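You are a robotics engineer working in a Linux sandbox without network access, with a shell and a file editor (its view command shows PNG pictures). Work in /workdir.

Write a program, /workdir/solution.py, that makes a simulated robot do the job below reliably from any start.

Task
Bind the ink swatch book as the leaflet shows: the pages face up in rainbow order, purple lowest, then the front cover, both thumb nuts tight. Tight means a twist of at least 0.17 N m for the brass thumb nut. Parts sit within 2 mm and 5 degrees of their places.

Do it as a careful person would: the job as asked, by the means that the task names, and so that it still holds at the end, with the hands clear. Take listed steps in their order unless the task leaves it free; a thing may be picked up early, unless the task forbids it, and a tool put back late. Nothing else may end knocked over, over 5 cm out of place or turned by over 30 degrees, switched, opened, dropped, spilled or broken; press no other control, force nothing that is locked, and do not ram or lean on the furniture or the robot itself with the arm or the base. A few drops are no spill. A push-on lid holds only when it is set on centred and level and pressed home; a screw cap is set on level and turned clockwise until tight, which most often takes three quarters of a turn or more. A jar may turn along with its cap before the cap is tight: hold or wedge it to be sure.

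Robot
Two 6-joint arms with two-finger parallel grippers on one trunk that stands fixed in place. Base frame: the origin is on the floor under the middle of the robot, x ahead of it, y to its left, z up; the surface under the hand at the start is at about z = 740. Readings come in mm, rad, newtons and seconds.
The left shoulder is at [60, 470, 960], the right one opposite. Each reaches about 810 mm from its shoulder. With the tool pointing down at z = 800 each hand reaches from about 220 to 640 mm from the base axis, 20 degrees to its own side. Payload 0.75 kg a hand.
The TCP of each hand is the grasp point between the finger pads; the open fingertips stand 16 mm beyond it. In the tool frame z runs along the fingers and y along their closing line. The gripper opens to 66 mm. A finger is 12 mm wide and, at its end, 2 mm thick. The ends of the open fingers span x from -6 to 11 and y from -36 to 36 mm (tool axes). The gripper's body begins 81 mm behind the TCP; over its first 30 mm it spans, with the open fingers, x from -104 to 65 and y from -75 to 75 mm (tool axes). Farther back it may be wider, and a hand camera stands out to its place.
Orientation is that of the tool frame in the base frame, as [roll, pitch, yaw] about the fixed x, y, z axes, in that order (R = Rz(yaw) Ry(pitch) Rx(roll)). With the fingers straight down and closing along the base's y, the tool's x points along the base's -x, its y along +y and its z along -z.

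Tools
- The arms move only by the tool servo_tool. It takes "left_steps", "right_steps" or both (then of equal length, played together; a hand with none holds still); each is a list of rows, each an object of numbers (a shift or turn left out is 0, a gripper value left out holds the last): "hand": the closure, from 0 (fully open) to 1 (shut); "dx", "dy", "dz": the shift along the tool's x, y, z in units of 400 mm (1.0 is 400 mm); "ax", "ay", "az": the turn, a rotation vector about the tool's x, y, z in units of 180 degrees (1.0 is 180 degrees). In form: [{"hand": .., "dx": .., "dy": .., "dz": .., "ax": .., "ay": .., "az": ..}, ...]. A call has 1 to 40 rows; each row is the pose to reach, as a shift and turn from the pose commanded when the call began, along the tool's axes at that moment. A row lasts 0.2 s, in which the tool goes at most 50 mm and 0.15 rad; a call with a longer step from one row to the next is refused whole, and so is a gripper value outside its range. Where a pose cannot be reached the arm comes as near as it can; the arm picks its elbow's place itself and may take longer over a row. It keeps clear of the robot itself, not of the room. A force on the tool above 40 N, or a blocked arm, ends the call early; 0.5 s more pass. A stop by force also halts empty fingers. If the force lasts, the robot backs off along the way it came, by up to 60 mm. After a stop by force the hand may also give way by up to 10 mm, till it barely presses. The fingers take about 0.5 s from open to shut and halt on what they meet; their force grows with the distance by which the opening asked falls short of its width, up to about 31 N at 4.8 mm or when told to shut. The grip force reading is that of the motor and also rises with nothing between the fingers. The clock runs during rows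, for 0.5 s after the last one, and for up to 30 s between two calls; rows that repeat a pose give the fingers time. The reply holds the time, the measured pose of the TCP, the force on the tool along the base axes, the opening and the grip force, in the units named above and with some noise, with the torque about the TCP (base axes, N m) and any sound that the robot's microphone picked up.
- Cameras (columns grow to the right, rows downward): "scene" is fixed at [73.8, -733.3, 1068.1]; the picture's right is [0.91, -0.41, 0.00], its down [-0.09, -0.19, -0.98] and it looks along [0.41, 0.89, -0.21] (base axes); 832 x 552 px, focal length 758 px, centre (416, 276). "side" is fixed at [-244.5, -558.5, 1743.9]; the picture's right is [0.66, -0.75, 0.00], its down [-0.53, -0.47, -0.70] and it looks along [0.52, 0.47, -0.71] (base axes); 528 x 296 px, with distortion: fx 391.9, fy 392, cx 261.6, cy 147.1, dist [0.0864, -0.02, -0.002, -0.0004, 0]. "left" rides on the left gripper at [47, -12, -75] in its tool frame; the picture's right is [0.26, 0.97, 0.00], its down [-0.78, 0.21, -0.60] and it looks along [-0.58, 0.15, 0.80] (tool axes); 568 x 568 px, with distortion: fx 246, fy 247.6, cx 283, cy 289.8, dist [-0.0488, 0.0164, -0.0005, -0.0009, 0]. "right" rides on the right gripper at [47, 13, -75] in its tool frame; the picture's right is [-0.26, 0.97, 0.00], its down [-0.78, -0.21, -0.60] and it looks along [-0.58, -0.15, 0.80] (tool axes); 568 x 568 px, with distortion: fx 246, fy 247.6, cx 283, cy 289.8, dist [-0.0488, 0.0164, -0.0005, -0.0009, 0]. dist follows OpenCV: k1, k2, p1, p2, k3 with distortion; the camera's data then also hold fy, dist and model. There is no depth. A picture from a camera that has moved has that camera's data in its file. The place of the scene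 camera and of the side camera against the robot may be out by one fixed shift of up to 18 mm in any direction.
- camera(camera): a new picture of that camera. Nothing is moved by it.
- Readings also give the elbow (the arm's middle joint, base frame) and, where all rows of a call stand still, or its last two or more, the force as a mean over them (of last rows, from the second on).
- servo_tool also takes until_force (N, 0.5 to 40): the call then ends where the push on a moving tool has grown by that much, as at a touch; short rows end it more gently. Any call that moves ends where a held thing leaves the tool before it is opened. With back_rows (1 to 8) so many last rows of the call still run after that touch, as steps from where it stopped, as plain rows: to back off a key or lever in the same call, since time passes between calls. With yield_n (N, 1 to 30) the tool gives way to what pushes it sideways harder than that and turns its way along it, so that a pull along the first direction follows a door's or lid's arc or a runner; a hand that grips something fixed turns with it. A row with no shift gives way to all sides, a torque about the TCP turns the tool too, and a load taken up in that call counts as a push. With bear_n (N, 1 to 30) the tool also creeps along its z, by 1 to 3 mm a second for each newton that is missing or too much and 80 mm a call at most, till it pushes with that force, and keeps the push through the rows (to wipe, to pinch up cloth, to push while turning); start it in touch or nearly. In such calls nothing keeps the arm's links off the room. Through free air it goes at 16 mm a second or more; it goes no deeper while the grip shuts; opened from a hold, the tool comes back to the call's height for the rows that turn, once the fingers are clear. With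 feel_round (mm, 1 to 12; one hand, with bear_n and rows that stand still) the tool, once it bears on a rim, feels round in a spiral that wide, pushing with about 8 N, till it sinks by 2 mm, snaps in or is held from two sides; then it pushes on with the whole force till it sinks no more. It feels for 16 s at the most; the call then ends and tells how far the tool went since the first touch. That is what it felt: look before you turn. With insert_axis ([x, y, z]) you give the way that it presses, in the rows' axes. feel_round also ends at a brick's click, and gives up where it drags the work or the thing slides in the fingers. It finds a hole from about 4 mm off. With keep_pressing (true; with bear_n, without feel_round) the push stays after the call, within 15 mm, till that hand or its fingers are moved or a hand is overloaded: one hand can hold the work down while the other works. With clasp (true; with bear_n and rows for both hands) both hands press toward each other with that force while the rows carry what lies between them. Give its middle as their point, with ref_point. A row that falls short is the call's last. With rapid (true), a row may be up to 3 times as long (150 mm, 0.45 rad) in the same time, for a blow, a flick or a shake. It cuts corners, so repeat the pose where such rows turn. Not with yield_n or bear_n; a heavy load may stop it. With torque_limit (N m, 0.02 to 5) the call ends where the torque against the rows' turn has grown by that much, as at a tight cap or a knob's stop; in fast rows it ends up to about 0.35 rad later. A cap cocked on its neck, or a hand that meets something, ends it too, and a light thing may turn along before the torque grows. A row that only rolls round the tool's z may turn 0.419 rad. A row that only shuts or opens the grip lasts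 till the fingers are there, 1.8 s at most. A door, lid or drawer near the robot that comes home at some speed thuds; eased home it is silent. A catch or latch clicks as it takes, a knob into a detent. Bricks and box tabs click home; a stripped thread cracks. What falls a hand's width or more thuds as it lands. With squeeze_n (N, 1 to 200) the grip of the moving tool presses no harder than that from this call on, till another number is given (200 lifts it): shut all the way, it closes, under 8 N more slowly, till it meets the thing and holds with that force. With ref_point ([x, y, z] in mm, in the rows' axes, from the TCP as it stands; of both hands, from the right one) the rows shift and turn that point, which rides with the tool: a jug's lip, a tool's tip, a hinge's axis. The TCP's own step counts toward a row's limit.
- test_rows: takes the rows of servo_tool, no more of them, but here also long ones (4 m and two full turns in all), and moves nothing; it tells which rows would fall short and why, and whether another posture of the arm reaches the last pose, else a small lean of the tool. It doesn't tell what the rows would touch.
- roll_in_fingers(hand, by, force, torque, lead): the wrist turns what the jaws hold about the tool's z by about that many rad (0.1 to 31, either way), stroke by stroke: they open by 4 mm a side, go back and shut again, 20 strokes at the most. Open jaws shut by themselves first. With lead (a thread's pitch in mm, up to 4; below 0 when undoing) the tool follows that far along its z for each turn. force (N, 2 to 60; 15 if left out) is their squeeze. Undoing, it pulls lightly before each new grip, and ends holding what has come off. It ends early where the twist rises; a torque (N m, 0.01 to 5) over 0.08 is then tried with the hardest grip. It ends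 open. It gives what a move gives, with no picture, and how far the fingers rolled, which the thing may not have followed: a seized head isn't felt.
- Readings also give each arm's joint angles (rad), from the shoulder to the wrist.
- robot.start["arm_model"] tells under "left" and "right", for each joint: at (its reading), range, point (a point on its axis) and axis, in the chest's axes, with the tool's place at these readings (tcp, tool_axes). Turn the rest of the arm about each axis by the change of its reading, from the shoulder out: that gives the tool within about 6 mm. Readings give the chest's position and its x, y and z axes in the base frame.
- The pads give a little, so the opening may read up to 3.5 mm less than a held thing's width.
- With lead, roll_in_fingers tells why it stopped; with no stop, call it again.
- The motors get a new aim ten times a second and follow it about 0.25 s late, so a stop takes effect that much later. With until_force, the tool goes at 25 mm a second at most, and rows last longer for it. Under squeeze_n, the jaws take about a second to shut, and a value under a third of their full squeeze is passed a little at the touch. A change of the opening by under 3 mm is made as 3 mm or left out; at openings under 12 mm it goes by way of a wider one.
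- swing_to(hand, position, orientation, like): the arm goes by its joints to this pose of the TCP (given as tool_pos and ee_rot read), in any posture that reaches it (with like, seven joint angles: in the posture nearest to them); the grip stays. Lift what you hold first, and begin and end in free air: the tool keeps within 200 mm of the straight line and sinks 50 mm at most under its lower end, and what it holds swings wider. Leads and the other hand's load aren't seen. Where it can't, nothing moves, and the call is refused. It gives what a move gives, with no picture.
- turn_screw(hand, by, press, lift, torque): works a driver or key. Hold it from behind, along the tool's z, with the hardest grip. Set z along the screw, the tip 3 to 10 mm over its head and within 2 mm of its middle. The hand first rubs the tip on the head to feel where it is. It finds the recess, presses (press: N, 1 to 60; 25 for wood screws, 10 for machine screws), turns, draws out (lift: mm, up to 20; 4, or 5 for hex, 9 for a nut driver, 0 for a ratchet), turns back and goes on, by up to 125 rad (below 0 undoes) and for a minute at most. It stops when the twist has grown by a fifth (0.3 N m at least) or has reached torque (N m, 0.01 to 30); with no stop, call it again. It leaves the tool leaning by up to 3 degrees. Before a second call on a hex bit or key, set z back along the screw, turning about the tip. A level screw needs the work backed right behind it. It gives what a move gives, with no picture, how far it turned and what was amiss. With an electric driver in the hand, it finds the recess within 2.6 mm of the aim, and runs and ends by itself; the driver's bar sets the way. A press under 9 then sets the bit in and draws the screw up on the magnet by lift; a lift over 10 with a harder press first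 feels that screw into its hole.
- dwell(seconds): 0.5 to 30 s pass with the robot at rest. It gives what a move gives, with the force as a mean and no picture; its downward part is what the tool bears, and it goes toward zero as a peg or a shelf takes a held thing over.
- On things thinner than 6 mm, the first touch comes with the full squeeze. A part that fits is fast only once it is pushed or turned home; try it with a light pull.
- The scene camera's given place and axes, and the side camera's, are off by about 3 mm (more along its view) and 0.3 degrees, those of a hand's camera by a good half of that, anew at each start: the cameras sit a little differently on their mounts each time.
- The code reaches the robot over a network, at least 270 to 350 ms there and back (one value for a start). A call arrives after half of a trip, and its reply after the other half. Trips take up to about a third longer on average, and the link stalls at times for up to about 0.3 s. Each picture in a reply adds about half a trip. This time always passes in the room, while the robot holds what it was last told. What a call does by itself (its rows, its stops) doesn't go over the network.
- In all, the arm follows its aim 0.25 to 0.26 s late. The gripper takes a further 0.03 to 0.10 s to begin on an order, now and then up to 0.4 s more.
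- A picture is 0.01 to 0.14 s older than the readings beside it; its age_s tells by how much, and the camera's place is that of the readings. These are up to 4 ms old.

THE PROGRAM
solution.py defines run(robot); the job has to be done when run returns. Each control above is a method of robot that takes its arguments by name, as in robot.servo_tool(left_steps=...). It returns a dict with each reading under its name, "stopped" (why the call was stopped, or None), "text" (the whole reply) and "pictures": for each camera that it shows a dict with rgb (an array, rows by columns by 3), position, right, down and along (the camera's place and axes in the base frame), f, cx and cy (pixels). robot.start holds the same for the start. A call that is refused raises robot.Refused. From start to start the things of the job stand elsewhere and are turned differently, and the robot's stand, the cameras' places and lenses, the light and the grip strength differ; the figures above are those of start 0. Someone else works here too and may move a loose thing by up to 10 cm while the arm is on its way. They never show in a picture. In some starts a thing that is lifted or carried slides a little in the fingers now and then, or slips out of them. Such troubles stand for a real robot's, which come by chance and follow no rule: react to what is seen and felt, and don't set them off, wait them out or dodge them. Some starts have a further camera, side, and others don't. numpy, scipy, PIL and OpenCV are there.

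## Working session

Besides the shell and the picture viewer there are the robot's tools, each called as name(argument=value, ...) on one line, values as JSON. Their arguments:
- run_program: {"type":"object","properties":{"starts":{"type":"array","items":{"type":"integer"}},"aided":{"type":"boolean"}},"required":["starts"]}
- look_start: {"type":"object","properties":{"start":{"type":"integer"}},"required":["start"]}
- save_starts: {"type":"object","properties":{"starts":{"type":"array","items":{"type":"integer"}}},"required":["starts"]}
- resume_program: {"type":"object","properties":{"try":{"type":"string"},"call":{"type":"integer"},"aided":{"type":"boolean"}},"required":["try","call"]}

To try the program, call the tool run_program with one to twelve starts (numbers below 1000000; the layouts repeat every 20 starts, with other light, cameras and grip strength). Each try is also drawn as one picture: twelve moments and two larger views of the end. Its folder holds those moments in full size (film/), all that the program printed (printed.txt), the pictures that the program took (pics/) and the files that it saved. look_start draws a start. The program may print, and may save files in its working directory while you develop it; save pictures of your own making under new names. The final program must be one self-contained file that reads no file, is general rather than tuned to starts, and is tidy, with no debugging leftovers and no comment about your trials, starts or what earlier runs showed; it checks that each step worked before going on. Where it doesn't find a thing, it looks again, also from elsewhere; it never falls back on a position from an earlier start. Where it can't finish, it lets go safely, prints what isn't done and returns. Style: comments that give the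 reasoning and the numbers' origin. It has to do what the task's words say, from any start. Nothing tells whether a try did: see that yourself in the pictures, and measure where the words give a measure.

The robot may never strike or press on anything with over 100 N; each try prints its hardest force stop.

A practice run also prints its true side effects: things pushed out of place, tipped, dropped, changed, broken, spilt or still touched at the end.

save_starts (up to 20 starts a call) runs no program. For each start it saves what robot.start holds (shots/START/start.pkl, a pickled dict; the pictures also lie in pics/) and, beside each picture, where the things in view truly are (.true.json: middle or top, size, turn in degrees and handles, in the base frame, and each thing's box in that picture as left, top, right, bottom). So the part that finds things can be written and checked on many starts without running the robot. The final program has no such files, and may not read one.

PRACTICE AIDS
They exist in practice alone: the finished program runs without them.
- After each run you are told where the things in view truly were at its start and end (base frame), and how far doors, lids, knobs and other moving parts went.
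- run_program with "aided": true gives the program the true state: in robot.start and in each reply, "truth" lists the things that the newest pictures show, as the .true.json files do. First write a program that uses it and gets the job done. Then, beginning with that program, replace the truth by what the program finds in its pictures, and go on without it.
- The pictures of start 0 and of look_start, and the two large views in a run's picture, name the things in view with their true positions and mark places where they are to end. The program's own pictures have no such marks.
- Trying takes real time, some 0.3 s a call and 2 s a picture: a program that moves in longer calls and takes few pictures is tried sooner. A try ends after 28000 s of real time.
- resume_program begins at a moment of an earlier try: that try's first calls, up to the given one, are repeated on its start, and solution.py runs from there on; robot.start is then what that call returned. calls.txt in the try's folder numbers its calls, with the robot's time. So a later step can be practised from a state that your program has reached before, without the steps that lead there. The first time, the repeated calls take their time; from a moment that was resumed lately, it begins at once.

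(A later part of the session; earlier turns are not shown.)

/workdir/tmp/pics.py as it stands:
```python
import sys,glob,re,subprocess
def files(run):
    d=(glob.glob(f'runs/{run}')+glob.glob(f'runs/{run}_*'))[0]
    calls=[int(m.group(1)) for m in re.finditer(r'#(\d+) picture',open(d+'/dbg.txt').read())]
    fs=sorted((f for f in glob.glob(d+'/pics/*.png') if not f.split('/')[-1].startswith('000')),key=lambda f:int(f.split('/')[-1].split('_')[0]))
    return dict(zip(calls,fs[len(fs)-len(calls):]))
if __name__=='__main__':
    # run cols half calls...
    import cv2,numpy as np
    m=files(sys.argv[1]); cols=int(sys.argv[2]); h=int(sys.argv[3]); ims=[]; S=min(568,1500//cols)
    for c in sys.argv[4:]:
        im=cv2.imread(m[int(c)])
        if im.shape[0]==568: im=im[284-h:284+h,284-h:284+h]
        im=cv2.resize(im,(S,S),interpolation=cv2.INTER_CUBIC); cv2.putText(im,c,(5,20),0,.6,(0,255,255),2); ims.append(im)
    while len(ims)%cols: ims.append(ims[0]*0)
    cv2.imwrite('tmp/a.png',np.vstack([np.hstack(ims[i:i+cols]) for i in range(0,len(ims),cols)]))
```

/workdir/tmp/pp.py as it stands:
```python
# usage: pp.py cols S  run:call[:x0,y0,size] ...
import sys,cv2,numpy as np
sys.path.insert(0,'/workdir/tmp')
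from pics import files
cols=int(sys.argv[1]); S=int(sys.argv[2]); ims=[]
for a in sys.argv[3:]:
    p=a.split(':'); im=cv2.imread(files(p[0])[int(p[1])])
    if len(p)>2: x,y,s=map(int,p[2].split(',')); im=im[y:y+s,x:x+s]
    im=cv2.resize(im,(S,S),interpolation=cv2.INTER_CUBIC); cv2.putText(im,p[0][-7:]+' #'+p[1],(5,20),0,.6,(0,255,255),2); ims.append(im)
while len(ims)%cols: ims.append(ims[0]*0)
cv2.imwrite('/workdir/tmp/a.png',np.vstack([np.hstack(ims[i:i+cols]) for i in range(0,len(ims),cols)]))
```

run_program(starts=[20,26,28,29,31,32,36,39,47])

```text
start 20: the program ran to its end; ended at 1885 s after 674 calls; force stops 0; side effects: none; picture: runs/014_start20/film.png
truly, at the start (base frame, mm): purple swatch page middle [416.0, -155.0, 761.0], turned -90.0 degrees; blue swatch page middle [504.0, 225.0, 761.0], turned -90.0 degrees; green swatch page middle [328.0, -155.0, 761.0], turned -90.0 degrees; yellow swatch page middle [328.0, 225.0, 761.0], turned -90.0 degrees; orange swatch page middle [504.0, -155.0, 761.0], turned -90.0 degrees; red swatch page middle [416.0, 225.0, 761.0], turned -90.0 degrees; front cover middle [512.0, 35.0, 761.0], turned -90.0 degrees; brass thumb nut middle [332.0, 75.0, 757.0], turned -90.0 degrees; brass thumb nut middle [332.0, -5.0, 757.0], turned -90.0 degrees; leaf-stamped t-shirt middle [448.0, -406.0, 770.0], its own corners (two of the hem, then the upper outer ends) [[467.0, -358.0, 742.0], [462.0, -423.0, 741.0], [465.0, -490.0, 741.0], [409.0, -344.0, 741.0]], the middle of its top edge [437.0, -459.0, 767.0], 21% lying open; back cover with posts middle [420.0, 35.0, 780.0], turned -90.0 degrees; swatch book board middle [420.0, 35.0, 753.0], turned -90.0 degrees; leaflet middle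 [696.0, -10.0, 873.0], turned -90.0 degrees
truly, at the end (base frame, mm): purple swatch page middle [416.0, 35.0, 767.0], turned -91.0 degrees; blue swatch page middle [416.0, 35.0, 770.0], turned -91.0 degrees; green swatch page middle [416.0, 35.0, 773.0], turned -92.0 degrees; yellow swatch page middle [416.0, 36.0, 776.0], turned -91.0 degrees; orange swatch page middle [415.0, 35.0, 779.0], turned -91.0 degrees; red swatch page middle [415.0, 36.0, 782.0], turned -91.0 degrees; front cover middle [419.0, 36.0, 785.0], turned -91.0 degrees; brass thumb nut middle [435.0, 75.0, 794.0], turned -111.0 degrees; brass thumb nut middle [434.0, -5.0, 794.0], turned -125.0 degrees; leaf-stamped t-shirt middle [448.0, -406.0, 770.0], its own corners (two of the hem, then the upper outer ends) [[467.0, -358.0, 742.0], [462.0, -423.0, 741.0], [465.0, -490.0, 741.0], [409.0, -344.0, 741.0]], the middle of its top edge [437.0, -459.0, 767.0], 21% lying open; folded yellow t-shirt middle [400.0, -715.0, 771.0], turned -89.0 degrees; folded yellow t-shirt middle [410.0, -710.0, 750.0], turned -91.0 degrees; back cover with posts middle [420.0, 35.0, 780.0], turned -90.0 degrees; swatch book board middle [420.0, 35.0, 753.0], turned -90.0 degrees
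Done: the purple page
Done: the blue page
Done: the green page
Done: the yellow page
Done: the orange page
Done: the red page
Done: the cover
Done: one nut
Trying again: the nut is no longer where it was
Done: the other nut

start 26: the program ran to its end; ended at 1640 s after 627 calls; force stops 0; side effects: none; picture: runs/014_start26/film.png
truly, at the start (base frame, mm): purple swatch page middle [366.0, -155.0, 761.0], turned -90.0 degrees; blue swatch page middle [454.0, 225.0, 761.0], turned -90.0 degrees; green swatch page middle [278.0, -155.0, 761.0], turned -90.0 degrees; yellow swatch page middle [278.0, 225.0, 761.0], turned -90.0 degrees; orange swatch page middle [454.0, -155.0, 761.0], turned -90.0 degrees; red swatch page middle [366.0, 225.0, 761.0], turned -90.0 degrees; front cover middle [462.0, 35.0, 761.0], turned -90.0 degrees; brass thumb nut middle [282.0, 75.0, 757.0], turned -90.0 degrees; brass thumb nut middle [282.0, -5.0, 757.0], turned -90.0 degrees; back cover with posts middle [370.0, 35.0, 780.0], turned -90.0 degrees; swatch book board middle [370.0, 35.0, 753.0], turned -90.0 degrees; leaflet middle [650.0, 14.0, 873.0], turned -92.0 degrees; leaf-stamped t-shirt middle [398.0, -406.0, 770.0], its own corners (two of the hem, then the upper outer ends) [[417.0, -358.0, 742.0], [412.0, -423.0, 741.0], [415.0, -490.0, 741.0], [359.0, -344.0, 741.0]], the middle of its top edge [387.0, -459.0, 767.0], 21% lying open
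truly, at the end (base frame, mm): purple swatch page middle [367.0, 36.0, 767.0], turned -91.0 degrees; blue swatch page middle [367.0, 36.0, 770.0], turned -90.0 degrees; green swatch page middle [366.0, 36.0, 773.0], turned -90.0 degrees; yellow swatch page middle [366.0, 36.0, 776.0], turned -91.0 degrees; orange swatch page middle [366.0, 36.0, 779.0], turned -90.0 degrees; red swatch page middle [366.0, 36.0, 782.0], turned -90.0 degrees; front cover middle [370.0, 36.0, 785.0], turned -90.0 degrees; brass thumb nut middle [384.0, -4.0, 794.0], turned -137.0 degrees; brass thumb nut middle [385.0, 76.0, 794.0], turned -102.0 degrees; leaf-stamped t-shirt middle [398.0, -406.0, 770.0], its own corners (two of the hem, then the upper outer ends) [[417.0, -358.0, 742.0], [412.0, -423.0, 741.0], [415.0, -490.0, 741.0], [359.0, -344.0, 741.0]], the middle of its top edge [387.0, -459.0, 767.0], 21% lying open; folded yellow t-shirt middle [350.0, -715.0, 771.0], turned -89.0 degrees; folded yellow t-shirt middle [360.0, -711.0, 750.0], turned -91.0 degrees; back cover with posts middle [370.0, 36.0, 780.0], turned -90.0 degrees; swatch book board middle [370.0, 36.0, 753.0], turned -90.0 degrees
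Done: the purple page
Done: the blue page
Done: the green page
Done: the yellow page
Done: the orange page
Done: the red page
Done: the cover
Done: one nut
Done: the other nut

start 28: the program ran to its end; ended at 1597 s after 604 calls; force stops 0; side effects: none; picture: runs/014_start28/film.png
truly, at the start (base frame, mm): purple swatch page middle [416.0, -55.0, 761.0], turned -90.0 degrees; blue swatch page middle [504.0, 325.0, 761.0], turned -90.0 degrees; green swatch page middle [328.0, -55.0, 761.0], turned -90.0 degrees; yellow swatch page middle [328.0, 325.0, 761.0], turned -90.0 degrees; orange swatch page middle [504.0, -55.0, 761.0], turned -90.0 degrees; red swatch page middle [416.0, 325.0, 761.0], turned -90.0 degrees; front cover middle [512.0, 135.0, 761.0], turned -90.0 degrees; brass thumb nut middle [332.0, 175.0, 757.0], turned -90.0 degrees; brass thumb nut middle [332.0, 95.0, 757.0], turned -90.0 degrees; back cover with posts middle [420.0, 135.0, 780.0], turned -90.0 degrees; swatch book board middle [420.0, 135.0, 753.0], turned -90.0 degrees; leaf-stamped t-shirt middle [448.0, -306.0, 770.0], its own corners (two of the hem, then the upper outer ends) [[467.0, -258.0, 742.0], [462.0, -323.0, 741.0], [465.0, -390.0, 741.0], [409.0, -244.0, 741.0]], the middle of its top edge [437.0, -359.0, 767.0], 21% lying open; leaflet middle [708.0, 89.0, 873.0], turned -90.0 degrees
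truly, at the end (base frame, mm): purple swatch page middle [415.0, 137.0, 767.0], turned -90.0 degrees; blue swatch page middle [415.0, 137.0, 770.0], turned -90.0 degrees; green swatch page middle [416.0, 137.0, 773.0], turned -90.0 degrees; yellow swatch page middle [415.0, 137.0, 776.0], turned -90.0 degrees; orange swatch page middle [415.0, 137.0, 779.0], turned -90.0 degrees; red swatch page middle [415.0, 137.0, 782.0], turned -90.0 degrees; front cover middle [419.0, 137.0, 785.0], turned -91.0 degrees; brass thumb nut middle [434.0, 176.0, 794.0], turned -111.0 degrees; brass thumb nut middle [434.0, 97.0, 794.0], turned -117.0 degrees; leaf-stamped t-shirt middle [448.0, -306.0, 770.0], its own corners (two of the hem, then the upper outer ends) [[467.0, -258.0, 742.0], [462.0, -323.0, 741.0], [465.0, -390.0, 741.0], [409.0, -244.0, 741.0]], the middle of its top edge [437.0, -359.0, 767.0], 21% lying open; folded yellow t-shirt middle [400.0, -615.0, 771.0], turned -89.0 degrees; folded yellow t-shirt middle [410.0, -611.0, 750.0], turned -91.0 degrees; back cover with posts middle [419.0, 137.0, 780.0], turned -90.0 degrees; swatch book board middle [419.0, 136.0, 753.0], turned -90.0 degrees
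Done: the purple page
Done: the blue page
Done: the green page
Done: the yellow page
Done: the orange page
Done: the red page
Done: the cover
Done: one nut
Done: the other nut

start 29: the program ran to its end; ended at 1846 s after 706 calls; force stops 0; side effects: none; picture: runs/014_start29/film.png
truly, at the start (base frame, mm): purple swatch page middle [366.0, -155.0, 761.0], turned -90.0 degrees; blue swatch page middle [454.0, 225.0, 761.0], turned -90.0 degrees; green swatch page middle [278.0, -155.0, 761.0], turned -90.0 degrees; yellow swatch page middle [278.0, 225.0, 761.0], turned -90.0 degrees; orange swatch page middle [454.0, -155.0, 761.0], turned -90.0 degrees; red swatch page middle [366.0, 225.0, 761.0], turned -90.0 degrees; front cover middle [462.0, 35.0, 761.0], turned -90.0 degrees; brass thumb nut middle [282.0, 75.0, 757.0], turned -90.0 degrees; brass thumb nut middle [282.0, -5.0, 757.0], turned -90.0 degrees; back cover with posts middle [370.0, 35.0, 780.0], turned -90.0 degrees; swatch book board middle [370.0, 35.0, 753.0], turned -90.0 degrees; leaf-stamped t-shirt middle [398.0, -406.0, 770.0], its own corners (two of the hem, then the upper outer ends) [[417.0, -358.0, 742.0], [412.0, -423.0, 741.0], [415.0, -490.0, 741.0], [359.0, -344.0, 741.0]], the middle of its top edge [387.0, -459.0, 767.0], 21% lying open; leaflet middle [651.0, 78.0, 873.0], turned -94.0 degrees
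truly, at the end (base frame, mm): purple swatch page middle [367.0, 35.0, 767.0], turned -90.0 degrees; blue swatch page middle [367.0, 36.0, 770.0], turned -90.0 degrees; green swatch page middle [367.0, 35.0, 773.0], turned -90.0 degrees; yellow swatch page middle [367.0, 36.0, 776.0], turned -90.0 degrees; orange swatch page middle [367.0, 35.0, 779.0], turned -90.0 degrees; red swatch page middle [366.0, 36.0, 782.0], turned -90.0 degrees; front cover middle [370.0, 36.0, 785.0], turned -91.0 degrees; brass thumb nut middle [385.0, 76.0, 794.0], turned -100.0 degrees; brass thumb nut middle [385.0, -4.0, 794.0], turned -137.0 degrees; leaf-stamped t-shirt middle [398.0, -406.0, 770.0], its own corners (two of the hem, then the upper outer ends) [[417.0, -358.0, 742.0], [412.0, -423.0, 741.0], [415.0, -490.0, 741.0], [359.0, -344.0, 741.0]], the middle of its top edge [387.0, -459.0, 767.0], 21% lying open; folded yellow t-shirt middle [350.0, -715.0, 771.0], turned -89.0 degrees; folded yellow t-shirt middle [360.0, -711.0, 750.0], turned -91.0 degrees; back cover with posts middle [370.0, 36.0, 780.0], turned -90.0 degrees; swatch book board middle [370.0, 36.0, 753.0], turned -90.0 degrees
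Done: the purple page
Done: the blue page
Done: the green page
Trying again: the left arm stopped: stopped in row 6 (left hand): the held thing left the tool; the commanded pose is now the measured one
Done: the yellow page
Done: the orange page
Done: the red page
Done: the cover
Done: one nut
Done: the other nut

start 31: the program ran to its end; ended at 1627 s after 628 calls; force stops 0; side effects: none; picture: runs/014_start31/film.png
truly, at the start (base frame, mm): purple swatch page middle [416.0, 45.0, 761.0], turned -90.0 degrees; blue swatch page middle [504.0, 425.0, 761.0], turned -90.0 degrees; green swatch page middle [328.0, 45.0, 761.0], turned -90.0 degrees; yellow swatch page middle [328.0, 425.0, 761.0], turned -90.0 degrees; orange swatch page middle [504.0, 45.0, 761.0], turned -90.0 degrees; red swatch page middle [416.0, 425.0, 761.0], turned -90.0 degrees; front cover middle [512.0, 235.0, 761.0], turned -90.0 degrees; brass thumb nut middle [316.0, 288.0, 757.0], turned 69.0 degrees; brass thumb nut middle [332.0, 195.0, 757.0], turned -90.0 degrees; back cover with posts middle [420.0, 235.0, 780.0], turned -90.0 degrees; swatch book board middle [420.0, 235.0, 753.0], turned -90.0 degrees; leaf-stamped t-shirt middle [448.0, -206.0, 770.0], its own corners (two of the hem, then the upper outer ends) [[467.0, -158.0, 742.0], [462.0, -223.0, 741.0], [465.0, -290.0, 741.0], [409.0, -144.0, 741.0]], the middle of its top edge [437.0, -259.0, 767.0], 21% lying open; leaflet middle [679.0, 131.0, 873.0], turned -92.0 degrees
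truly, at the end (base frame, mm): purple swatch page middle [415.0, 238.0, 767.0], turned -91.0 degrees; blue swatch page middle [415.0, 238.0, 770.0], turned -91.0 degrees; green swatch page middle [415.0, 238.0, 773.0], turned -90.0 degrees; yellow swatch page middle [414.0, 238.0, 776.0], turned -90.0 degrees; orange swatch page middle [416.0, 238.0, 779.0], turned -90.0 degrees; red swatch page middle [416.0, 238.0, 782.0], turned -90.0 degrees; front cover middle [419.0, 238.0, 785.0], turned -91.0 degrees; brass thumb nut middle [434.0, 277.0, 794.0], turned 43.0 degrees; brass thumb nut middle [433.0, 197.0, 794.0], turned -108.0 degrees; folded yellow t-shirt middle [400.0, -515.0, 771.0], turned -89.0 degrees; folded yellow t-shirt middle [410.0, -511.0, 750.0], turned -91.0 degrees; back cover with posts middle [419.0, 237.0, 780.0], turned -90.0 degrees; swatch book board middle [419.0, 237.0, 753.0], turned -90.0 degrees; leaf-stamped t-shirt middle [448.0, -206.0, 770.0], its own corners (two of the hem, then the upper outer ends) [[467.0, -158.0, 742.0], [462.0, -223.0, 741.0], [465.0, -290.0, 741.0], [409.0, -144.0, 741.0]], the middle of its top edge [437.0, -259.0, 767.0], 21% lying open; leaflet middle [679.0, 131.0, 873.0], turned -92.0 degrees
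Done: the purple page
Done: the blue page
Done: the green page
Done: the yellow page
Done: the orange page
Done: the red page
Done: the cover
Trying again: the left arm stopped: stopped in row 7 (left hand): the held thing left the tool; the commanded pose is now the measured one
Done: one nut
Trying again: the nut is no longer where it was
Done: the other nut

start 32: the program ran to its end; ended at 1627 s after 622 calls; force stops 0; side effects: none; picture: runs/014_start32/film.png
truly, at the start (base frame, mm): purple swatch page middle [416.0, -55.0, 761.0], turned -90.0 degrees; blue swatch page middle [504.0, 325.0, 761.0], turned -90.0 degrees; green swatch page middle [328.0, -55.0, 761.0], turned -90.0 degrees; yellow swatch page middle [328.0, 325.0, 761.0], turned -90.0 degrees; orange swatch page middle [504.0, -55.0, 761.0], turned -90.0 degrees; red swatch page middle [416.0, 325.0, 761.0], turned -90.0 degrees; front cover middle [512.0, 135.0, 761.0], turned -90.0 degrees; brass thumb nut middle [332.0, 175.0, 757.0], turned -90.0 degrees; brass thumb nut middle [332.0, 95.0, 757.0], turned -90.0 degrees; back cover with posts middle [420.0, 135.0, 780.0], turned -90.0 degrees; swatch book board middle [420.0, 135.0, 753.0], turned -90.0 degrees; leaf-stamped t-shirt middle [448.0, -306.0, 770.0], its own corners (two of the hem, then the upper outer ends) [[467.0, -258.0, 742.0], [462.0, -323.0, 741.0], [465.0, -390.0, 741.0], [409.0, -244.0, 741.0]], the middle of its top edge [437.0, -359.0, 767.0], 21% lying open; leaflet middle [692.0, 25.0, 873.0], turned -86.0 degrees
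truly, at the end (base frame, mm): purple swatch page middle [415.0, 139.0, 767.0], turned -90.0 degrees; blue swatch page middle [415.0, 139.0, 770.0], turned -90.0 degrees; green swatch page middle [414.0, 139.0, 773.0], turned -90.0 degrees; yellow swatch page middle [415.0, 138.0, 776.0], turned -90.0 degrees; orange swatch page middle [414.0, 139.0, 779.0], turned -90.0 degrees; red swatch page middle [415.0, 139.0, 782.0], turned -90.0 degrees; front cover middle [419.0, 139.0, 785.0], turned -90.0 degrees; brass thumb nut middle [434.0, 178.0, 794.0], turned -113.0 degrees; brass thumb nut middle [433.0, 98.0, 794.0], turned -122.0 degrees; leaf-stamped t-shirt middle [448.0, -306.0, 770.0], its own corners (two of the hem, then the upper outer ends) [[467.0, -258.0, 742.0], [462.0, -323.0, 741.0], [465.0, -390.0, 741.0], [409.0, -244.0, 741.0]], the middle of its top edge [437.0, -359.0, 767.0], 21% lying open; folded yellow t-shirt middle [400.0, -615.0, 771.0], turned -89.0 degrees; folded yellow t-shirt middle [410.0, -611.0, 750.0], turned -91.0 degrees; back cover with posts middle [419.0, 138.0, 780.0], turned -90.0 degrees; swatch book board middle [419.0, 138.0, 753.0], turned -90.0 degrees
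Done: the purple page
Done: the blue page
Done: the green page
Done: the yellow page
Done: the orange page
Done: the red page
Done: the cover
Done: one nut
Done: the other nut

start 36: the program ran to its end; ended at 1682 s after 619 calls; force stops 0; side effects: none; picture: runs/014_start36/film.png
truly, at the start (base frame, mm): purple swatch page middle [416.0, -5.0, 761.0], turned -90.0 degrees; blue swatch page middle [504.0, 375.0, 761.0], turned -90.0 degrees; green swatch page middle [328.0, -5.0, 761.0], turned -90.0 degrees; yellow swatch page middle [328.0, 375.0, 761.0], turned -90.0 degrees; orange swatch page middle [504.0, -5.0, 761.0], turned -90.0 degrees; red swatch page middle [416.0, 375.0, 761.0], turned -90.0 degrees; front cover middle [512.0, 185.0, 761.0], turned -90.0 degrees; brass thumb nut middle [332.0, 225.0, 757.0], turned -90.0 degrees; brass thumb nut middle [313.0, 123.0, 757.0], turned -51.0 degrees; back cover with posts middle [420.0, 185.0, 780.0], turned -90.0 degrees; swatch book board middle [420.0, 185.0, 753.0], turned -90.0 degrees; leaf-stamped t-shirt middle [448.0, -256.0, 770.0], its own corners (two of the hem, then the upper outer ends) [[467.0, -208.0, 742.0], [462.0, -273.0, 741.0], [465.0, -340.0, 741.0], [409.0, -194.0, 741.0]], the middle of its top edge [437.0, -309.0, 767.0], 21% lying open; leaflet middle [690.0, 94.0, 873.0], turned -95.0 degrees
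truly, at the end (base frame, mm): purple swatch page middle [414.0, 188.0, 767.0], turned -90.0 degrees; blue swatch page middle [415.0, 188.0, 770.0], turned -90.0 degrees; green swatch page middle [415.0, 189.0, 773.0], turned -90.0 degrees; yellow swatch page middle [415.0, 189.0, 776.0], turned -90.0 degrees; orange swatch page middle [415.0, 188.0, 779.0], turned -90.0 degrees; red swatch page middle [415.0, 189.0, 782.0], turned -90.0 degrees; front cover middle [419.0, 189.0, 785.0], turned -90.0 degrees; brass thumb nut middle [433.0, 228.0, 794.0], turned -113.0 degrees; brass thumb nut middle [433.0, 148.0, 794.0], turned -73.0 degrees; folded yellow t-shirt middle [400.0, -565.0, 771.0], turned -89.0 degrees; leaf-stamped t-shirt middle [448.0, -256.0, 770.0], its own corners (two of the hem, then the upper outer ends) [[467.0, -208.0, 742.0], [462.0, -273.0, 741.0], [465.0, -340.0, 741.0], [409.0, -194.0, 741.0]], the middle of its top edge [437.0, -309.0, 767.0], 21% lying open; folded yellow t-shirt middle [410.0, -561.0, 750.0], turned -91.0 degrees; back cover with posts middle [419.0, 188.0, 780.0], turned -90.0 degrees; swatch book board middle [419.0, 188.0, 753.0], turned -90.0 degrees
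Done: the purple page
Done: the blue page
Done: the green page
Done: the yellow page
Done: the orange page
Done: the red page
Done: the cover
Done: one nut
Done: the other nut

start 39: the program ran to its end; ended at 2431 s after 902 calls; force stops 0; side effects: none; picture: runs/014_start39/film.png
truly, at the start (base frame, mm): purple swatch page middle [466.0, -155.0, 761.0], turned -90.0 degrees; blue swatch page middle [554.0, 225.0, 761.0], turned -90.0 degrees; green swatch page middle [378.0, -155.0, 761.0], turned -90.0 degrees; yellow swatch page middle [378.0, 225.0, 761.0], turned -90.0 degrees; orange swatch page middle [554.0, -155.0, 761.0], turned -90.0 degrees; red swatch page middle [466.0, 225.0, 761.0], turned -90.0 degrees; front cover middle [562.0, 35.0, 761.0], turned -90.0 degrees; brass thumb nut middle [382.0, 75.0, 757.0], turned -90.0 degrees; brass thumb nut middle [400.0, 10.0, 757.0], turned 146.0 degrees; back cover with posts middle [470.0, 35.0, 780.0], turned -90.0 degrees; swatch book board middle [470.0, 35.0, 753.0], turned -90.0 degrees; leaf-stamped t-shirt middle [498.0, -406.0, 770.0], its own corners (two of the hem, then the upper outer ends) [[517.0, -357.0, 742.0], [512.0, -423.0, 741.0], [515.0, -490.0, 741.0], [459.0, -343.0, 741.0]], the middle of its top edge [487.0, -459.0, 767.0], 21% lying open
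truly, at the end (base frame, mm): purple swatch page middle [465.0, 35.0, 767.0], turned -90.0 degrees; blue swatch page middle [466.0, 36.0, 770.0], turned -91.0 degrees; green swatch page middle [465.0, 35.0, 773.0], turned -91.0 degrees; yellow swatch page middle [465.0, 36.0, 776.0], turned -91.0 degrees; orange swatch page middle [466.0, 36.0, 779.0], turned -91.0 degrees; red swatch page middle [466.0, 36.0, 782.0], turned -91.0 degrees; front cover middle [469.0, 36.0, 785.0], turned -91.0 degrees; brass thumb nut middle [485.0, 75.0, 794.0], turned -111.0 degrees; brass thumb nut middle [484.0, -5.0, 794.0], turned 101.0 degrees; leaf-stamped t-shirt middle [498.0, -406.0, 770.0], its own corners (two of the hem, then the upper outer ends) [[517.0, -357.0, 742.0], [512.0, -423.0, 741.0], [515.0, -490.0, 741.0], [459.0, -343.0, 741.0]], the middle of its top edge [487.0, -459.0, 767.0], 21% lying open; folded yellow t-shirt middle [450.0, -715.0, 771.0], turned -89.0 degrees; folded yellow t-shirt middle [460.0, -710.0, 750.0], turned -91.0 degrees; back cover with posts middle [470.0, 36.0, 780.0], turned -90.0 degrees; swatch book board middle [470.0, 36.0, 753.0], turned -90.0 degrees
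Done: the purple page
Done: the blue page
Done: the green page
Done: the yellow page
Done: the orange page
Done: the red page
Done: the cover
Done: one nut
Done: the other nut

start 47: the program ran to its end; ended at 2156 s after 830 calls; force stops 0; side effects: none; picture: runs/014_start47/film.png
truly, at the start (base frame, mm): purple swatch page middle [516.0, -105.0, 761.0], turned -90.0 degrees; blue swatch page middle [604.0, 275.0, 761.0], turned -90.0 degrees; green swatch page middle [428.0, -105.0, 761.0], turned -90.0 degrees; yellow swatch page middle [428.0, 275.0, 761.0], turned -90.0 degrees; orange swatch page middle [604.0, -105.0, 761.0], turned -90.0 degrees; red swatch page middle [516.0, 275.0, 761.0], turned -90.0 degrees; front cover middle [612.0, 85.0, 761.0], turned -90.0 degrees; brass thumb nut middle [412.0, 139.0, 757.0], turned 38.0 degrees; brass thumb nut middle [421.0, 57.0, 757.0], turned 71.0 degrees; back cover with posts middle [520.0, 85.0, 780.0], turned -90.0 degrees; swatch book board middle [520.0, 85.0, 753.0], turned -90.0 degrees
truly, at the end (base frame, mm): purple swatch page middle [515.0, 86.0, 767.0], turned -90.0 degrees; blue swatch page middle [515.0, 86.0, 770.0], turned -91.0 degrees; green swatch page middle [516.0, 85.0, 773.0], turned -91.0 degrees; yellow swatch page middle [516.0, 86.0, 776.0], turned -91.0 degrees; orange swatch page middle [516.0, 86.0, 779.0], turned -91.0 degrees; red swatch page middle [516.0, 87.0, 782.0], turned -91.0 degrees; front cover middle [520.0, 86.0, 785.0], turned -92.0 degrees; brass thumb nut middle [534.0, 46.0, 794.0], turned -1.0 degrees; brass thumb nut middle [535.0, 126.0, 794.0], turned 47.0 degrees; leaf-stamped t-shirt middle [548.0, -356.0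, 770.0], its own corners (two of the hem, then the upper outer ends) [[567.0, -308.0, 742.0], [562.0, -373.0, 741.0], [565.0, -440.0, 741.0], [509.0, -294.0, 741.0]], the middle of its top edge [537.0, -409.0, 767.0], 21% lying open; folded yellow t-shirt middle [500.0, -665.0, 771.0], turned -89.0 degrees; folded yellow t-shirt middle [510.0, -661.0, 750.0], turned -91.0 degrees; back cover with posts middle [520.0, 86.0, 780.0], turned -90.0 degrees; swatch book board middle [520.0, 85.0, 753.0], turned -90.0 degrees
Done: the purple page
Done: the blue page
Done: the green page
Done: the yellow page
Done: the orange page
Done: the red page
Done: the cover
Trying again: the nut part cannot be made out in the fingers
Done: one nut
Done: the other nut
```

```bash
cd /workdir; cat tmp/tight.py; python3 tmp/tight.py 014 2>&1 | tail -30; for r in 32 36; do echo == $r; grep -E "nut_on|FASTEN" runs/014_start$r/dbg.txt | sed 's/array//g' | awk 'NR%5==1' | cut -c1-130; done
```

```text
import sys,pickle,numpy as np,glob
np.set_printoptions(precision=2,suppress=True,linewidth=220)
for run in sys.argv[1:]:
    L=pickle.load(open(f'runs/{run}/log.pkl','rb')); print('==',run); seq=None
    for n,name,k,r in L:
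        if name!='servo_tool': continue
        side=[x for x in k if x.endswith('_steps')][0][:-6]; rows=k[side+'_steps']
        if k.get('squeeze_n',0)>15: seq=[]; n0=n; continue
        if seq is not None:
            if 'hand' in rows[0]: print(n0,' '.join(seq)); seq=None
            else: seq.append(f"{r[side+'_moment'][2]:.2f}")
        if 'torque_limit' in k and r['stopped']: print('   stop',n,r['stopped'][:18])
Traceback (most recent call last):
  File "/workdir/tmp/tight.py", line 4, in <module>
    L=pickle.load(open(f'runs/{run}/log.pkl','rb')); print('==',run); seq=None
                  ~~~~^^^^^^^^^^^^^^^^^^^^^^^^^^^^
FileNotFoundError: [Errno 2] No such file or directory: 'runs/014/log.pkl'
== 32
[ 438.5] FASTEN [14. 40.  0.] [436.95 171.26 801.8 ]
[ 544.5]   nut_on (([ 0.42, -0.67,  6.51]), 'in tool', ([ 0.28, -0.73, -5.33]))
[ 648.0]   nut_on (([ 0.66, -0.36,  5.25]), 'in tool', ([-0.05, -0.49, -4.27]))
[ 750.8]   nut_on (([ 0.48, -0.22,  3.69]), 'in tool', ([ 0.24,  0.31, -1.71]))
[ 856.9]   nut_on (([ 0.38, -0.24,  2.86]), 'in tool', ([ 0.42,  0.43, -1.7 ]))
[ 959.7]   nut_on (([ 0.69, -0.19,  1.42]), 'in tool', ([-0.28,  0.06,  1.08]))
[1031.5]   nut_on False
[1141.3]   nut_on (([-0.22, -0.68,  6.18]), 'in tool', ([ 0.34, -0.57, -4.38]))
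[1243.8]   nut_on (([-0.35, -0.04,  4.9 ]), 'in tool', ([ 0.12,  0.54, -3.2 ]))
[1354.0]   nut_on (([-0.43,  0.48,  3.7 ]), 'in tool', ([-0.18, -0.06, -3.1 ]))
[1456.3]   nut_on (([-0.59,  1.  ,  2.07]), 'in tool', ([ 0.07, -0.14,  0.11]))
[1558.0]   nut_on (([-0.76,  1.26,  0.68]), 'in tool', ([-0.21, -0.4 ,  0.7 ]))
== 36
[ 431.9] FASTEN [14. 40.  0.] [434.6  225.48 800.34]
[ 531.4]   nut_on (([ 1.24, -0.81,  5.74]), 'in tool', ([-0.32, -1.39, -3.76]))
[ 639.1]   nut_on (([ 0.29, -0.95,  4.41]), 'in tool', ([-0.21, -0.97, -3.13]))
[ 754.6]   nut_on (([ 0.5 , -0.86,  3.43]), 'in tool', ([-0.41, -0.47, -3.24]))
[ 868.2]   nut_on (([ 0.47, -0.74,  1.89]), 'in tool', ([ 0.84, -0.66,  0.39]))
[ 990.2]   nut_on (([ 0.61, -0.63,  0.56]), 'in tool', ([-0.85, -1.08,  0.72]))
[1072.8] FASTEN [ 14. -40.   0.] [433.7  146.86 800.43]
[1166.1]   nut_on (([ 0.38, -0.32,  5.7 ]), 'in tool', ([-1.2 , -0.92, -4.2 ]))
[1279.7]   nut_on (([-0.01,  0.71,  4.58]), 'in tool', ([-0.34, -0.02, -1.9 ]))
[1384.7]   nut_on (([-0.62,  0.99,  3.19]), 'in tool', ([-0.04,  0.64, -1.61]))
[1491.0]   nut_on (([-0.91,  1.94,  1.78]), 'in tool', ([0.19, 1.24, 0.03]))
[1605.9]   nut_on (([-0.84,  2.46,  0.3 ]), 'in tool', ([ 0.24, -0.27,  0.2 ]))
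```

```bash
cd /workdir; python3 tmp/tight.py $(cd runs; ls -d 014*) | grep -v stop | awk 'NF>1' | cut -c1-150; grep -n -B12 -A25 RECOVER runs/014_start29/dbg.txt | sed 's/array//g' | cut -c1-220
```

```text
== 014_start20
222 0.02 -0.06 0.00 -0.01 -0.03 0.04 -0.03 0.02
396 0.20 0.22 0.23 0.26 0.25 0.29 0.25 0.20 0.19 0.16 0.16 0.04 -0.01 -0.03 0.05 0.16 0.35 0.35
456 0.00 -0.02 0.00 -0.02 -0.04 0.01 -0.02
658 0.17 0.20 0.24 0.23 0.29 0.29 0.31 0.31 0.31 0.40
== 014_start26
215 0.02 0.00 0.02 0.02 -0.02 0.02 -0.02
392 0.07 0.07 0.02 -0.06 0.11 0.15 0.18 0.23 0.25 0.23 0.25 0.30 0.36 0.35
428 0.01 0.03 -0.02 0.00 0.01 -0.03 0.00 -0.02
605 0.10 0.03 0.00 0.00 -0.03 0.09 0.16 0.16 0.19 0.20 0.20 0.25 0.28 0.30 0.33 0.39
== 014_start28
232 0.02 -0.01 -0.02 0.02 0.01 -0.01
399 0.15 0.20 0.18 0.21 0.27 0.31 0.29 0.36 0.35
427 -0.03 0.00 0.00 0.00 0.02 -0.03 -0.04
589 0.13 0.17 0.20 0.28 0.26 0.32 0.25 0.33 0.34
== 014_start29
270 0.01 0.02 0.01 0.01 -0.01 0.02 0.01 0.03
458 0.01 -0.02 -0.09 0.07 0.18 0.20 0.18 0.18 0.24 0.25 0.27 0.32 0.30 0.38
495 -0.02 -0.04 0.00 0.00 0.02 0.00
684 0.08 0.01 -0.03 -0.09 0.03 0.15 0.15 0.21 0.23 0.25 0.25 0.27 0.28 0.28 0.38 0.36
== 014_start31
202 -0.05 0.02
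223 0.01 0.01 -0.01 0.00 -0.02 -0.02
398 0.17 0.20 0.15 0.12 0.12 0.15 0.03 -0.05 -0.04 0.10 0.19 0.25 0.20 0.30 0.31 0.26 0.38 0.44
448 0.00 0.00 0.03 -0.02 0.03 0.03 0.00 -0.03
613 0.15 0.20 0.19 0.24 0.26 0.27 0.29 0.36 0.35
== 014_start32
230 -0.01 -0.02 0.03 0.04 0.00 -0.03
397 0.12 0.16 0.21 0.22 0.20 0.23 0.29 0.30 0.30 0.37
426 0.00 0.01 0.00 -0.03 0.03 0.01 -0.01 0.00
593 0.15 0.19 0.21 0.23 0.28 0.28 0.30 0.32 0.31 0.28 0.32 0.24 0.21 0.22 0.17 0.11 0.06 0.05 -0.01 -0.07 0.22 0.37 0.32
== 014_start36
223 -0.01 -0.01 0.02 0.01 -0.01 0.06 0.04
404 0.17 0.22 0.20 0.24 0.29 0.26 0.31 0.32 0.36
432 0.01 -0.03 0.01 0.04 -0.02 0.00 -0.03
605 0.19 0.22 0.21 0.24 0.29 0.31 0.33 0.37
== 014_start39
261 -0.05 0.02 0.01 -0.01 0.01 0.00 -0.03 -0.02 -0.02
484 0.18 0.19 0.17 0.21 0.22 0.21 0.17 0.14 0.10 0.05 -0.05 -0.04 0.08 0.18 0.23 0.27 0.29 0.32 0.31 0.37
528 0.02 0.01 -0.02 0.00 0.02 0.01 -0.01 0.00 -0.01 0.01
846 0.03 0.00 0.02 0.03 0.04 0.04 0.02 -0.01 0.02 0.06 -0.01 0.06 0.01 0.03 0.05 0.03 0.06 0.02 0.07 0.10 0.09 0.10 0.07 0.13 0.09
877 0.07 0.12 0.16 0.08 0.10 0.07 0.04 -0.06 0.09 0.19 0.18 0.22 0.22 0.22 0.24 0.33 0.30 0.36 0.31
== 014_start47
279 -0.03 0.01 0.00 -0.02 -0.01 0.00 -0.01
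309 0.01 0.05 0.01 -0.01 0.00 -0.01
486 0.07 0.09 0.10 0.07 0.09 0.07 0.10 0.13 0.11 0.17 0.16 0.17 0.17 0.23 0.30 0.29 0.23 0.23 0.17 0.16 0.13 0.05 0.03 -0.05 -0.12 0.05 0.20 0.27 0.33
540 0.01 0.02 0.02 0.03 0.04 0.01 -0.02 0.00 0.02 0.02 0.01
801 0.09 0.09 0.06 0.10 0.01 0.04 0.00 -0.04 0.02 0.12 0.10 0.14 0.15 0.17 0.15 0.19 0.23 0.27 0.24 0.31 0.29 0.36 0.37
105-[ 251.7] CHECKPOINT 125
106-[ 251.7] BIND green [374.72  36.68 773.33] yaw -0.1 tilt [0. 0.] book [374.05  36.88 764.54] yaw 0.1 tilt [0. 0.]
107-[ 251.7] CHECKPOINT 125
108-[ 251.7] BIND yellow [285.96 227.36 762.5 ] yaw -0.0 tilt [0. 0.] book [374.01  36.86 764.59] yaw 0.1 tilt [0. 0.]
109-[ 251.7]   plan left [  1. -12.   0.   0.] relay False
110-[ 262.6]   approach left [285.96 212.01 796.  ] x 1 miss [ 0.59  0.08  1.77  0.04 -0.16 -0.14] lag [-2.26 14.06  4.59 -2.08 -0.36 -1.66] #128 F [0.1, 0.1, 1.6] M [0.1, 0.03, 0.01] w 66.0 g 0.2
111-[ 263.9]    #130 picture left
112-[ 263.9]     saw yellow(0.98,[-0.  0. -0.]) | marks 13
113-[ 270.7]   approach left [285.57 212.02 778.81] x 2 miss [ 0.62  0.15  0.79 -0.05 -0.19 -0.12] lag [-1.98 16.76  4.99 -2.15 -1.02 -0.7 ] #132 F [0.7, -2.1, 1.7] M [0.07, 0.06, -0.03] w 66.0 g 0.0
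114-[ 272.1]   lower 5.8 went [ 0.07  0.24 -5.79 -0.03  0.05 -0.16] #133 F [-0.2, -0.7, 1.8] M [0.08, 0.08, -0.03] w 66.0 g 0.0
115-[ 274.5]   shut went [-0.73  0.56 -1.63  0.01  0.24  0.1 ] #134 F [0.5, -0.5, 6.5] M [0.09, 0.22, -0.02] w 47.5 g 9.9
116-[ 276.6]    #135 servo_tool ['stopped in row 6 (left hand): the held thing left the tool; the commanded pose is now the measured one']
117:[ 276.6] RECOVER <run_path>.Trouble: the left arm stopped: stopped in row 6 (left hand): the held thing left the tool; the commanded pose is now the measured one
118-[ 280.9]   open went [ 0.04  0.48  0.13  0.16 -0.07 -0.05] #137 F [-1.6, 1.6, -0.3] M [-0.04, -0.03, 0.02] w 65.8 g 0.0
119-[ 280.9] BIND yellow False book [374.11  36.82 764.45] yaw 0.1 tilt [0. 0.]
120-[ 286.0]    #140 picture left
121-[ 286.0]     saw green(0.97,[-1.2  1.8  2.5]) yellow(1.00,[-0.  -0.   0.1]) cover(0.98,[0.1 0.5 1.1]) red(0.97,[-0.  0. -0.]) orange(0.94,[ 0.4 -0.7 -0.3]) | marks 15
122-[ 286.0]   plan left [  1. -12.   0.   0.] relay False
123-[ 291.1]    #143 picture left
124-[ 291.1]     saw green(0.87,[-0.2 -0.2  1.3]) orange(0.99,[ 0.4 -0.8 -0.2]) cover(0.85,[ 0.3 -0.1  0.2]) book(0.69,[-0.2  0.4  1.2]) | marks 15
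125-[ 295.9]    #146 picture left
126-[ 295.9]     saw cover(0.94,[ 0.1 -0.2  0.2]) green(0.94,[-0.1 -0.   0.3]) book(0.71,[ 0.  -0.2  0.3]) | marks 15
127-[ 302.9]   approach left [286.41 210.67 795.83] x 1 miss [ 0.47  1.47 -1.51  0.31  0.17 -0.03] lag [-0.25 13.87  5.59 -0.86 -2.21  0.33] #148 F [1.3, -0.2, 0.8] M [0.07, 0.05, 0.01] w 65.8 g 0.0
128-[ 304.2]    #150 picture left
129-[ 304.2]     saw yellow(0.97,[-0.   0.1 -0.1]) | marks 15
130-[ 307.4]   approach left [286.19 211.15 778.62] x 1 miss [-0.19  0.47 -1.16  0.28 -0.03 -0.2 ] lag [-0.75 12.79  5.73  0.96 -2.23 -0.59] #151 F [1.3, -1.3, 1.4] M [0.1, 0.04, -0.03] w 65.8 g 0.2
131-[ 308.9]   lower 3.8 went [-0.39  0.27 -3.79 -0.03  0.03  0.08] #152 F [-0.2, -1.8, 1.6] M [0.09, 0.02, -0.02] w 65.8 g 0.0
132-[ 311.2]   shut went [-0.48  1.12 -0.94  0.1   0.4   0.06] #153 F [0.2, -0.5, 6.1] M [0.14, 0.03, 0.01] w 47.5 g 10.1
133-[ 314.6]    #156 picture left
134-[ 314.6]     saw green(0.86,[-2.5  5.   3.9]) red(0.96,[ 0.   0.3 -0.3]) | marks 15
135-[ 314.6]   held [285.66 226.38 809.79] yaw -0.2 tilt [0.24 1.66] slip [ 0.2  -1.15  1.09 -0.42  0.9  -0.1 ]
136-[ 321.9]   approach left [374.14  22.26 824.7 ] x 1 miss [-0.05  1.15 -2.8   0.52  0.19  0.08] lag [-0.63  8.51  8.3   2.37 -5.88 -1.63] #158 F [0.5, -1.0, 0.6] M [0.08, 0.09, 0.0] w 47.5 g 10.3
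137-[ 323.3]    #160 picture left
138-[ 323.3]     saw cover(0.87,[-1.  -0.4  1.9]) orange(1.00,[-0.6  1.   1.8]) | marks 15
139-[ 323.3]   held [374.43  38.02 810.91] yaw 0.1 tilt [0.54 0.22] slip [-0.01  0.04 -0.02  0.    0.03  0.  ]
140-[ 335.1]   approach left [374.21  22.2  814.18] x 3 miss [ 0.25  0.15 -0.53  0.12  0.21  0.1 ] lag [-1.16  8.3   1.82  0.35  0.37 -5.97] #163 F [0.6, -1.7, 1.8] M [0.1, 0.06, 0.01] w 47.5 g 9.3
141-[ 337.1]   lower 9.0 went [ 0.05 -0.34 -9.51 -0.01  0.02 -0.07] #164 F [0.6, -1.0, 0.4] M [0.09, 0.06, -0.01] w 47.5 g 10.2
142-[ 338.4]    #166 picture left
```

```bash
cd /workdir; for r in 20 31 47; do echo "=== $r"; grep -n -B11 -A8 RECOVER runs/014_start$r/dbg.txt | sed 's/array//g; s/lag \[[^]]*\]//' | cut -c1-190; done
```

```text
=== 20
409-[1103.3]   approach right [438.26  -0.86 850.15] x 1 miss [-3.08  0.79 -2.    0.24  0.54  0.37]  #421 F [1.1, 2.0, 0.8] M [-0.05, 0.08, 0.0] w 66.0 g 0.1
410-[1104.8]    #423 picture right
411-[1104.8]   nut_on False
412-[1104.8]     saw cover(0.82,[-0.  -0.1  0.3]) book(1.00,[-0.  -0.1  0.3]) | marks 20
413-[1109.4]    #426 picture right
414-[1109.4]     saw cover(0.99,[ 0.4  1.3 -0.2]) | marks 20
415-[1109.4]   nuts [([335.5 ,  -1.83, 765.15])]
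416-[1114.6]   open went [-1.6   0.51 -0.8   0.08  0.15 -0.22] #428 F [-0.3, -0.5, 0.7] M [0.01, -0.05, 0.0] w 43.9 g 0.0
417-[1117.3]   approach right [336.29  -0.49 796.38] x 1 miss [ 1.27  0.64  4.36  0.43 -0.54 -0.32]  #429 F [0.8, 0.4, 1.2] M [-0.09, 0.08, -0.03] w 43.9 g 0.1
418-[1118.8]    #431 picture right
419-[1118.8]     saw  | marks 20
420:[1118.8] RECOVER <run_path>.Trouble: the nut is no longer where it was
421-[1120.8]   open went [ 0.62 -0.79 -1.4  -0.1   0.03  0.62] #432 F [-0.6, -2.3, 1.3] M [0.02, -0.04, 0.0] w 66.0 g 0.1
422-[1120.8] CHECKPOINT 432
423-[1120.8] FASTEN [ 14. -40.   0.] [436.86  -1.48 801.  ]
424-[1126.6]   approach right [437.88  -0.21 850.23] x 1 miss [-0.41 -0.37 -0.72 -0.23  0.24  0.2 ]  #434 F [1.6, 1.1, 1.2] M [-0.1, 0.09, 0.0] w 66.0 g 0.1
425-[1128.0]    #436 picture right
426-[1128.0]   nut_on False
427-[1128.0]     saw cover(0.86,[-0.  -0.5  0.3]) book(0.96,[-0.  -0.5  0.3]) | marks 22
428-[1132.7]    #439 picture right
=== 31
207-[ 381.6]   open went [-1.1   0.5  -1.5   0.08  0.07 -0.28] #195 F [1.0, -0.4, 1.2] M [0.07, 0.08, -0.01] w 43.9 g 0.1
208-[ 384.2]   approach left [334.72 192.61 794.5 ] x 1 miss [ 1.06 -0.05  0.86  0.12 -0.32  0.29]  #196 F [-0.1, -1.2, 1.5] M [0.03, 0.06, -0.03] w 43.9 g 0.1
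209-[ 385.5]    #198 picture left
210-[ 385.5]     saw  | marks 17
211-[ 392.2]   approach left [334.45 191.79 775.73] x 2 miss [ 0.47  0.11  0.25  0.09 -0.13  0.12]  #200 F [0.3, -1.0, -0.1] M [0.04, 0.04, 0.01] w 43.9 g 0.1
212-[ 393.7]   lower 5.2 went [ 0.17  0.04 -5.27  0.01 -0.01  0.02] #201 F [0.2, -0.6, 1.5] M [0.03, 0.02, 0.01] w 43.9 g 0.0
213-[ 395.2]   shut went [ 0.11 -0.09 -0.3  -0.08 -0.08  0.  ] #202 F [-0.4, 0.2, 9.3] M [0.11, 0.1, -0.04] w 23.8 g 33.8
214-[ 398.6]    #205 picture left
215-[ 398.6]     saw  | marks 17
216-[ 398.6]   held [333.66 194.06 811.23] yaw 134.5 tilt [0.53 0.35] slip [ 0.85 -0.11  0.98  0.12 -0.66  0.  ]
217-[ 401.9]    #206 servo_tool ['stopped in row 7 (left hand): the held thing left the tool; the commanded pose is now the measured one']
218:[ 401.9] RECOVER <run_path>.Trouble: the left arm stopped: stopped in row 7 (left hand): the held thing left the tool; the commanded pose is now the measured one
219-[ 406.2]   open went [ 0.   0.  -0.1  0.  -0.   0. ] #208 F [0.5, -0.3, -0.2] M [0.03, 0.05, 0.04] w 66.0 g 0.1
220-[ 406.2] CHECKPOINT 208
221-[ 406.2] FASTEN [14. 40.  0.] [433.88 275.4  799.79]
222-[ 410.9]   approach left [436.36 274.11 848.79] x 1 miss [-0.36 -2.77  0.33 -0.71  0.04 -0.25]  #210 F [0.5, -0.7, 0.4] M [0.07, 0.08, 0.0] w 66.0 g 0.1
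223-[ 412.3]    #212 picture left
224-[ 412.3]   nut_on False
225-[ 412.3]     saw cover(0.85,[-0.1  0.   0.3]) book(1.00,[-0.1  0.   0.3]) | marks 19
226-[ 416.8]    #215 picture left
--
433-[1032.2]   approach left [436.83 193.88 849.23] x 1 miss [ 1.75  2.21 -0.27  0.22 -0.17  0.21]  #422 F [0.0, -1.0, 1.6] M [0.06, 0.05, 0.01] w 44.4 g 0.0
434-[1033.6]    #424 picture left
435-[1033.6]   nut_on False
436-[1033.6]     saw cover(0.73,[ 0.  -0.   0.1]) book(1.00,[-0.  -0.   0.1]) | marks 21
437-[1038.0]    #427 picture left
438-[1038.0]     saw  | marks 21
439-[1038.0]   nuts [([334.91, 193.76, 764.62])]
440-[1041.7]   open went [-0.1  0.1 -0.3  0.  -0.   0. ] #429 F [0.7, -0.4, 2.9] M [0.06, 0.07, -0.03] w 44.4 g 0.1
441-[1044.2]   approach left [336.89 191.78 795.62] x 1 miss [-0.08 -0.02  1.35  0.13 -0.41 -0.32]  #430 F [0.3, -1.0, 0.8] M [0.05, 0.09, 0.03] w 44.4 g 0.1
442-[1045.5]    #432 picture left
443-[1045.5]     saw  | marks 21
444:[1045.5] RECOVER <run_path>.Trouble: the nut is no longer where it was
445-[1047.5]   open went [ 0.01  0.11 -0.6  -0.08 -0.08  0.01] #433 F [0.8, 0.0, 1.9] M [0.07, 0.04, 0.0] w 66.0 g 0.0
446-[1047.5] CHECKPOINT 433
447-[1047.5] FASTEN [ 14. -40.   0.] [434.15 195.15 800.39]
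448-[1053.3]   approach left [436.41 193.5  849.39] x 1 miss [-1.42 -0.08  0.23 -0.27 -0.08  0.12]  #435 F [0.7, -0.3, 0.7] M [0.06, 0.03, -0.02] w 66.0 g 0.0
449-[1054.7]    #437 picture left
450-[1054.7]   nut_on False
451-[1054.7]     saw cover(0.81,[-0.  -0.   0.1]) book(0.75,[-0.   0.   0.1]) | marks 23
452-[1059.0]    #440 picture left
=== 47
262-[ 577.7]   approach left [421.11  56.2  795.7 ] x 1 miss [ 0.67  0.11  0.15 -0.04 -0.2  -0.06]  #274 F [0.6, -0.5, 0.9] M [0.04, 0.09, 0.02] w 45.8 g 0.2
263-[ 579.0]    #276 picture left
264-[ 579.0]     saw  | marks 24
265-[ 582.0]   approach left [420.83  55.83 777.67] x 1 miss [-0.07  0.42  0.36  0.05 -0.12  0.09]  #277 F [1.5, -1.6, 2.3] M [0.05, 0.05, -0.01] w 45.8 g 0.0
266-[ 583.5]   lower 5.4 went [-0.08  0.11 -5.11 -0.    0.   -0.  ] #278 F [1.5, -1.1, 2.0] M [0.05, 0.09, 0.01] w 45.8 g 0.0
267-[ 585.4]   shut went [ 0.31  0.61 -1.29  0.16 -0.01 -0.28] #279 F [1.2, -2.3, 6.7] M [0.01, 0.07, 0.02] w 22.1 g 33.2
268-[ 588.8]    #282 picture left
269-[ 588.8]     saw  | marks 24
270-[ 588.8]   held [418.98  60.96 806.81] yaw 130.8 tilt [2.11 0.97] slip [-0.62  0.14  1.91 -0.33 -1.18 -0.  ]
271-[ 595.4]   approach left [533.77 124.01 833.82] x 1 miss [ 0.02 -0.07 -0.68 -0.13  0.15 -0.16]  #284 F [1.6, -0.5, 0.2] M [0.06, 0.1, 0.0] w 22.1 g 33.4
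272-[ 596.7]    #286 picture left
273:[ 596.7] RECOVER <run_path>.Trouble: the nut part cannot be made out in the fingers
274-[ 604.9]   approach left [420.49  56.49 791.79] x 1 miss [ 0.21  0.99  1.1   0.3  -0.18 -0.09]  #289 F [0.4, -0.8, 1.4] M [0.06, 0.01, -0.01] w 22.1 g 33.5
275-[ 607.4]   approach left [420.49  56.49 776.79] x 1 miss [-0.53  0.32 -0.14  0.06 -0.16 -0.12]  #290 F [0.9, -1.6, 1.2] M [0.05, 0.06, 0.0] w 22.1 g 32.3
276-[ 608.8]   lower 4.9 went [-0.67  1.01 -5.19  0.17  0.15 -0.  ] #291 F [-0.8, -0.4, 5.4] M [0.1, 0.11, -0.01] w 22.1 g 32.9
277-[ 610.9]   open went [ 0.4   0.3   0.21  0.07 -0.09 -0.05] #292 F [0.9, -1.5, 0.1] M [0.06, 0.06, -0.02] w 65.9 g 0.0
278-[ 611.9]   open went [-0.1 -0.  -0.1  0.  -0.  -0. ] #293 F [0.7, -2.2, 0.6] M [0.09, 0.07, -0.01] w 65.9 g 0.0
279-[ 611.9] CHECKPOINT 293
280-[ 611.9] FASTEN [14. 40.  0.] [532.29 124.88 801.61]
281-[ 617.8]   approach left [534.31 123.4  850.68] x 1 miss [ 1.02 -1.71 -0.04 -0.1   0.14 -0.08]  #295 F [0.6, -0.7, 1.9] M [0.02, 0.09, 0.02] w 65.9 g 0.1
```

```bash
cd /workdir; python3 tmp/pp.py 3 400 014_start20:426 014_start20:431 014_start20:439 014_start31:427 014_start31:432 014_start31:440 014_start47:282 014_start47:286 014_start31:215; grep "nuts \[" runs/014_start{20,31,47}/dbg.txt | sed 's/array//g'
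```

```text
runs/014_start20/dbg.txt:[ 454.2]   nuts [([335.81,  -2.76, 764.73]), ([335.06,  77.1 , 763.36])]
runs/014_start20/dbg.txt:[1109.4]   nuts [([335.5 ,  -1.83, 765.15])]
runs/014_start20/dbg.txt:[1132.7]   nuts []
runs/014_start20/dbg.txt:[1142.3]   nuts []
runs/014_start20/dbg.txt:[1146.9]   nuts [([323.06,  93.4 , 764.11])]
runs/014_start31/dbg.txt:[ 376.3]   nuts [([332.75, 194.6 , 763.5 ])]
runs/014_start31/dbg.txt:[ 416.8]   nuts [([334.58, 193.59, 764.88]), ([316.52, 286.78, 763.45])]
runs/014_start31/dbg.txt:[1038.0]   nuts [([334.91, 193.76, 764.62])]
runs/014_start31/dbg.txt:[1059.0]   nuts [([324.59, 284.8 , 763.72])]
runs/014_start47/dbg.txt:[ 570.0]   nuts [([419.51,  58.03, 764.62])]
runs/014_start47/dbg.txt:[ 623.1]   nuts [([419.16,  59.03, 765.23])]
runs/014_start47/dbg.txt:[1306.7]   nuts []
runs/014_start47/dbg.txt:[1310.9]   nuts [([410.87, 140.05, 765.01])]
```

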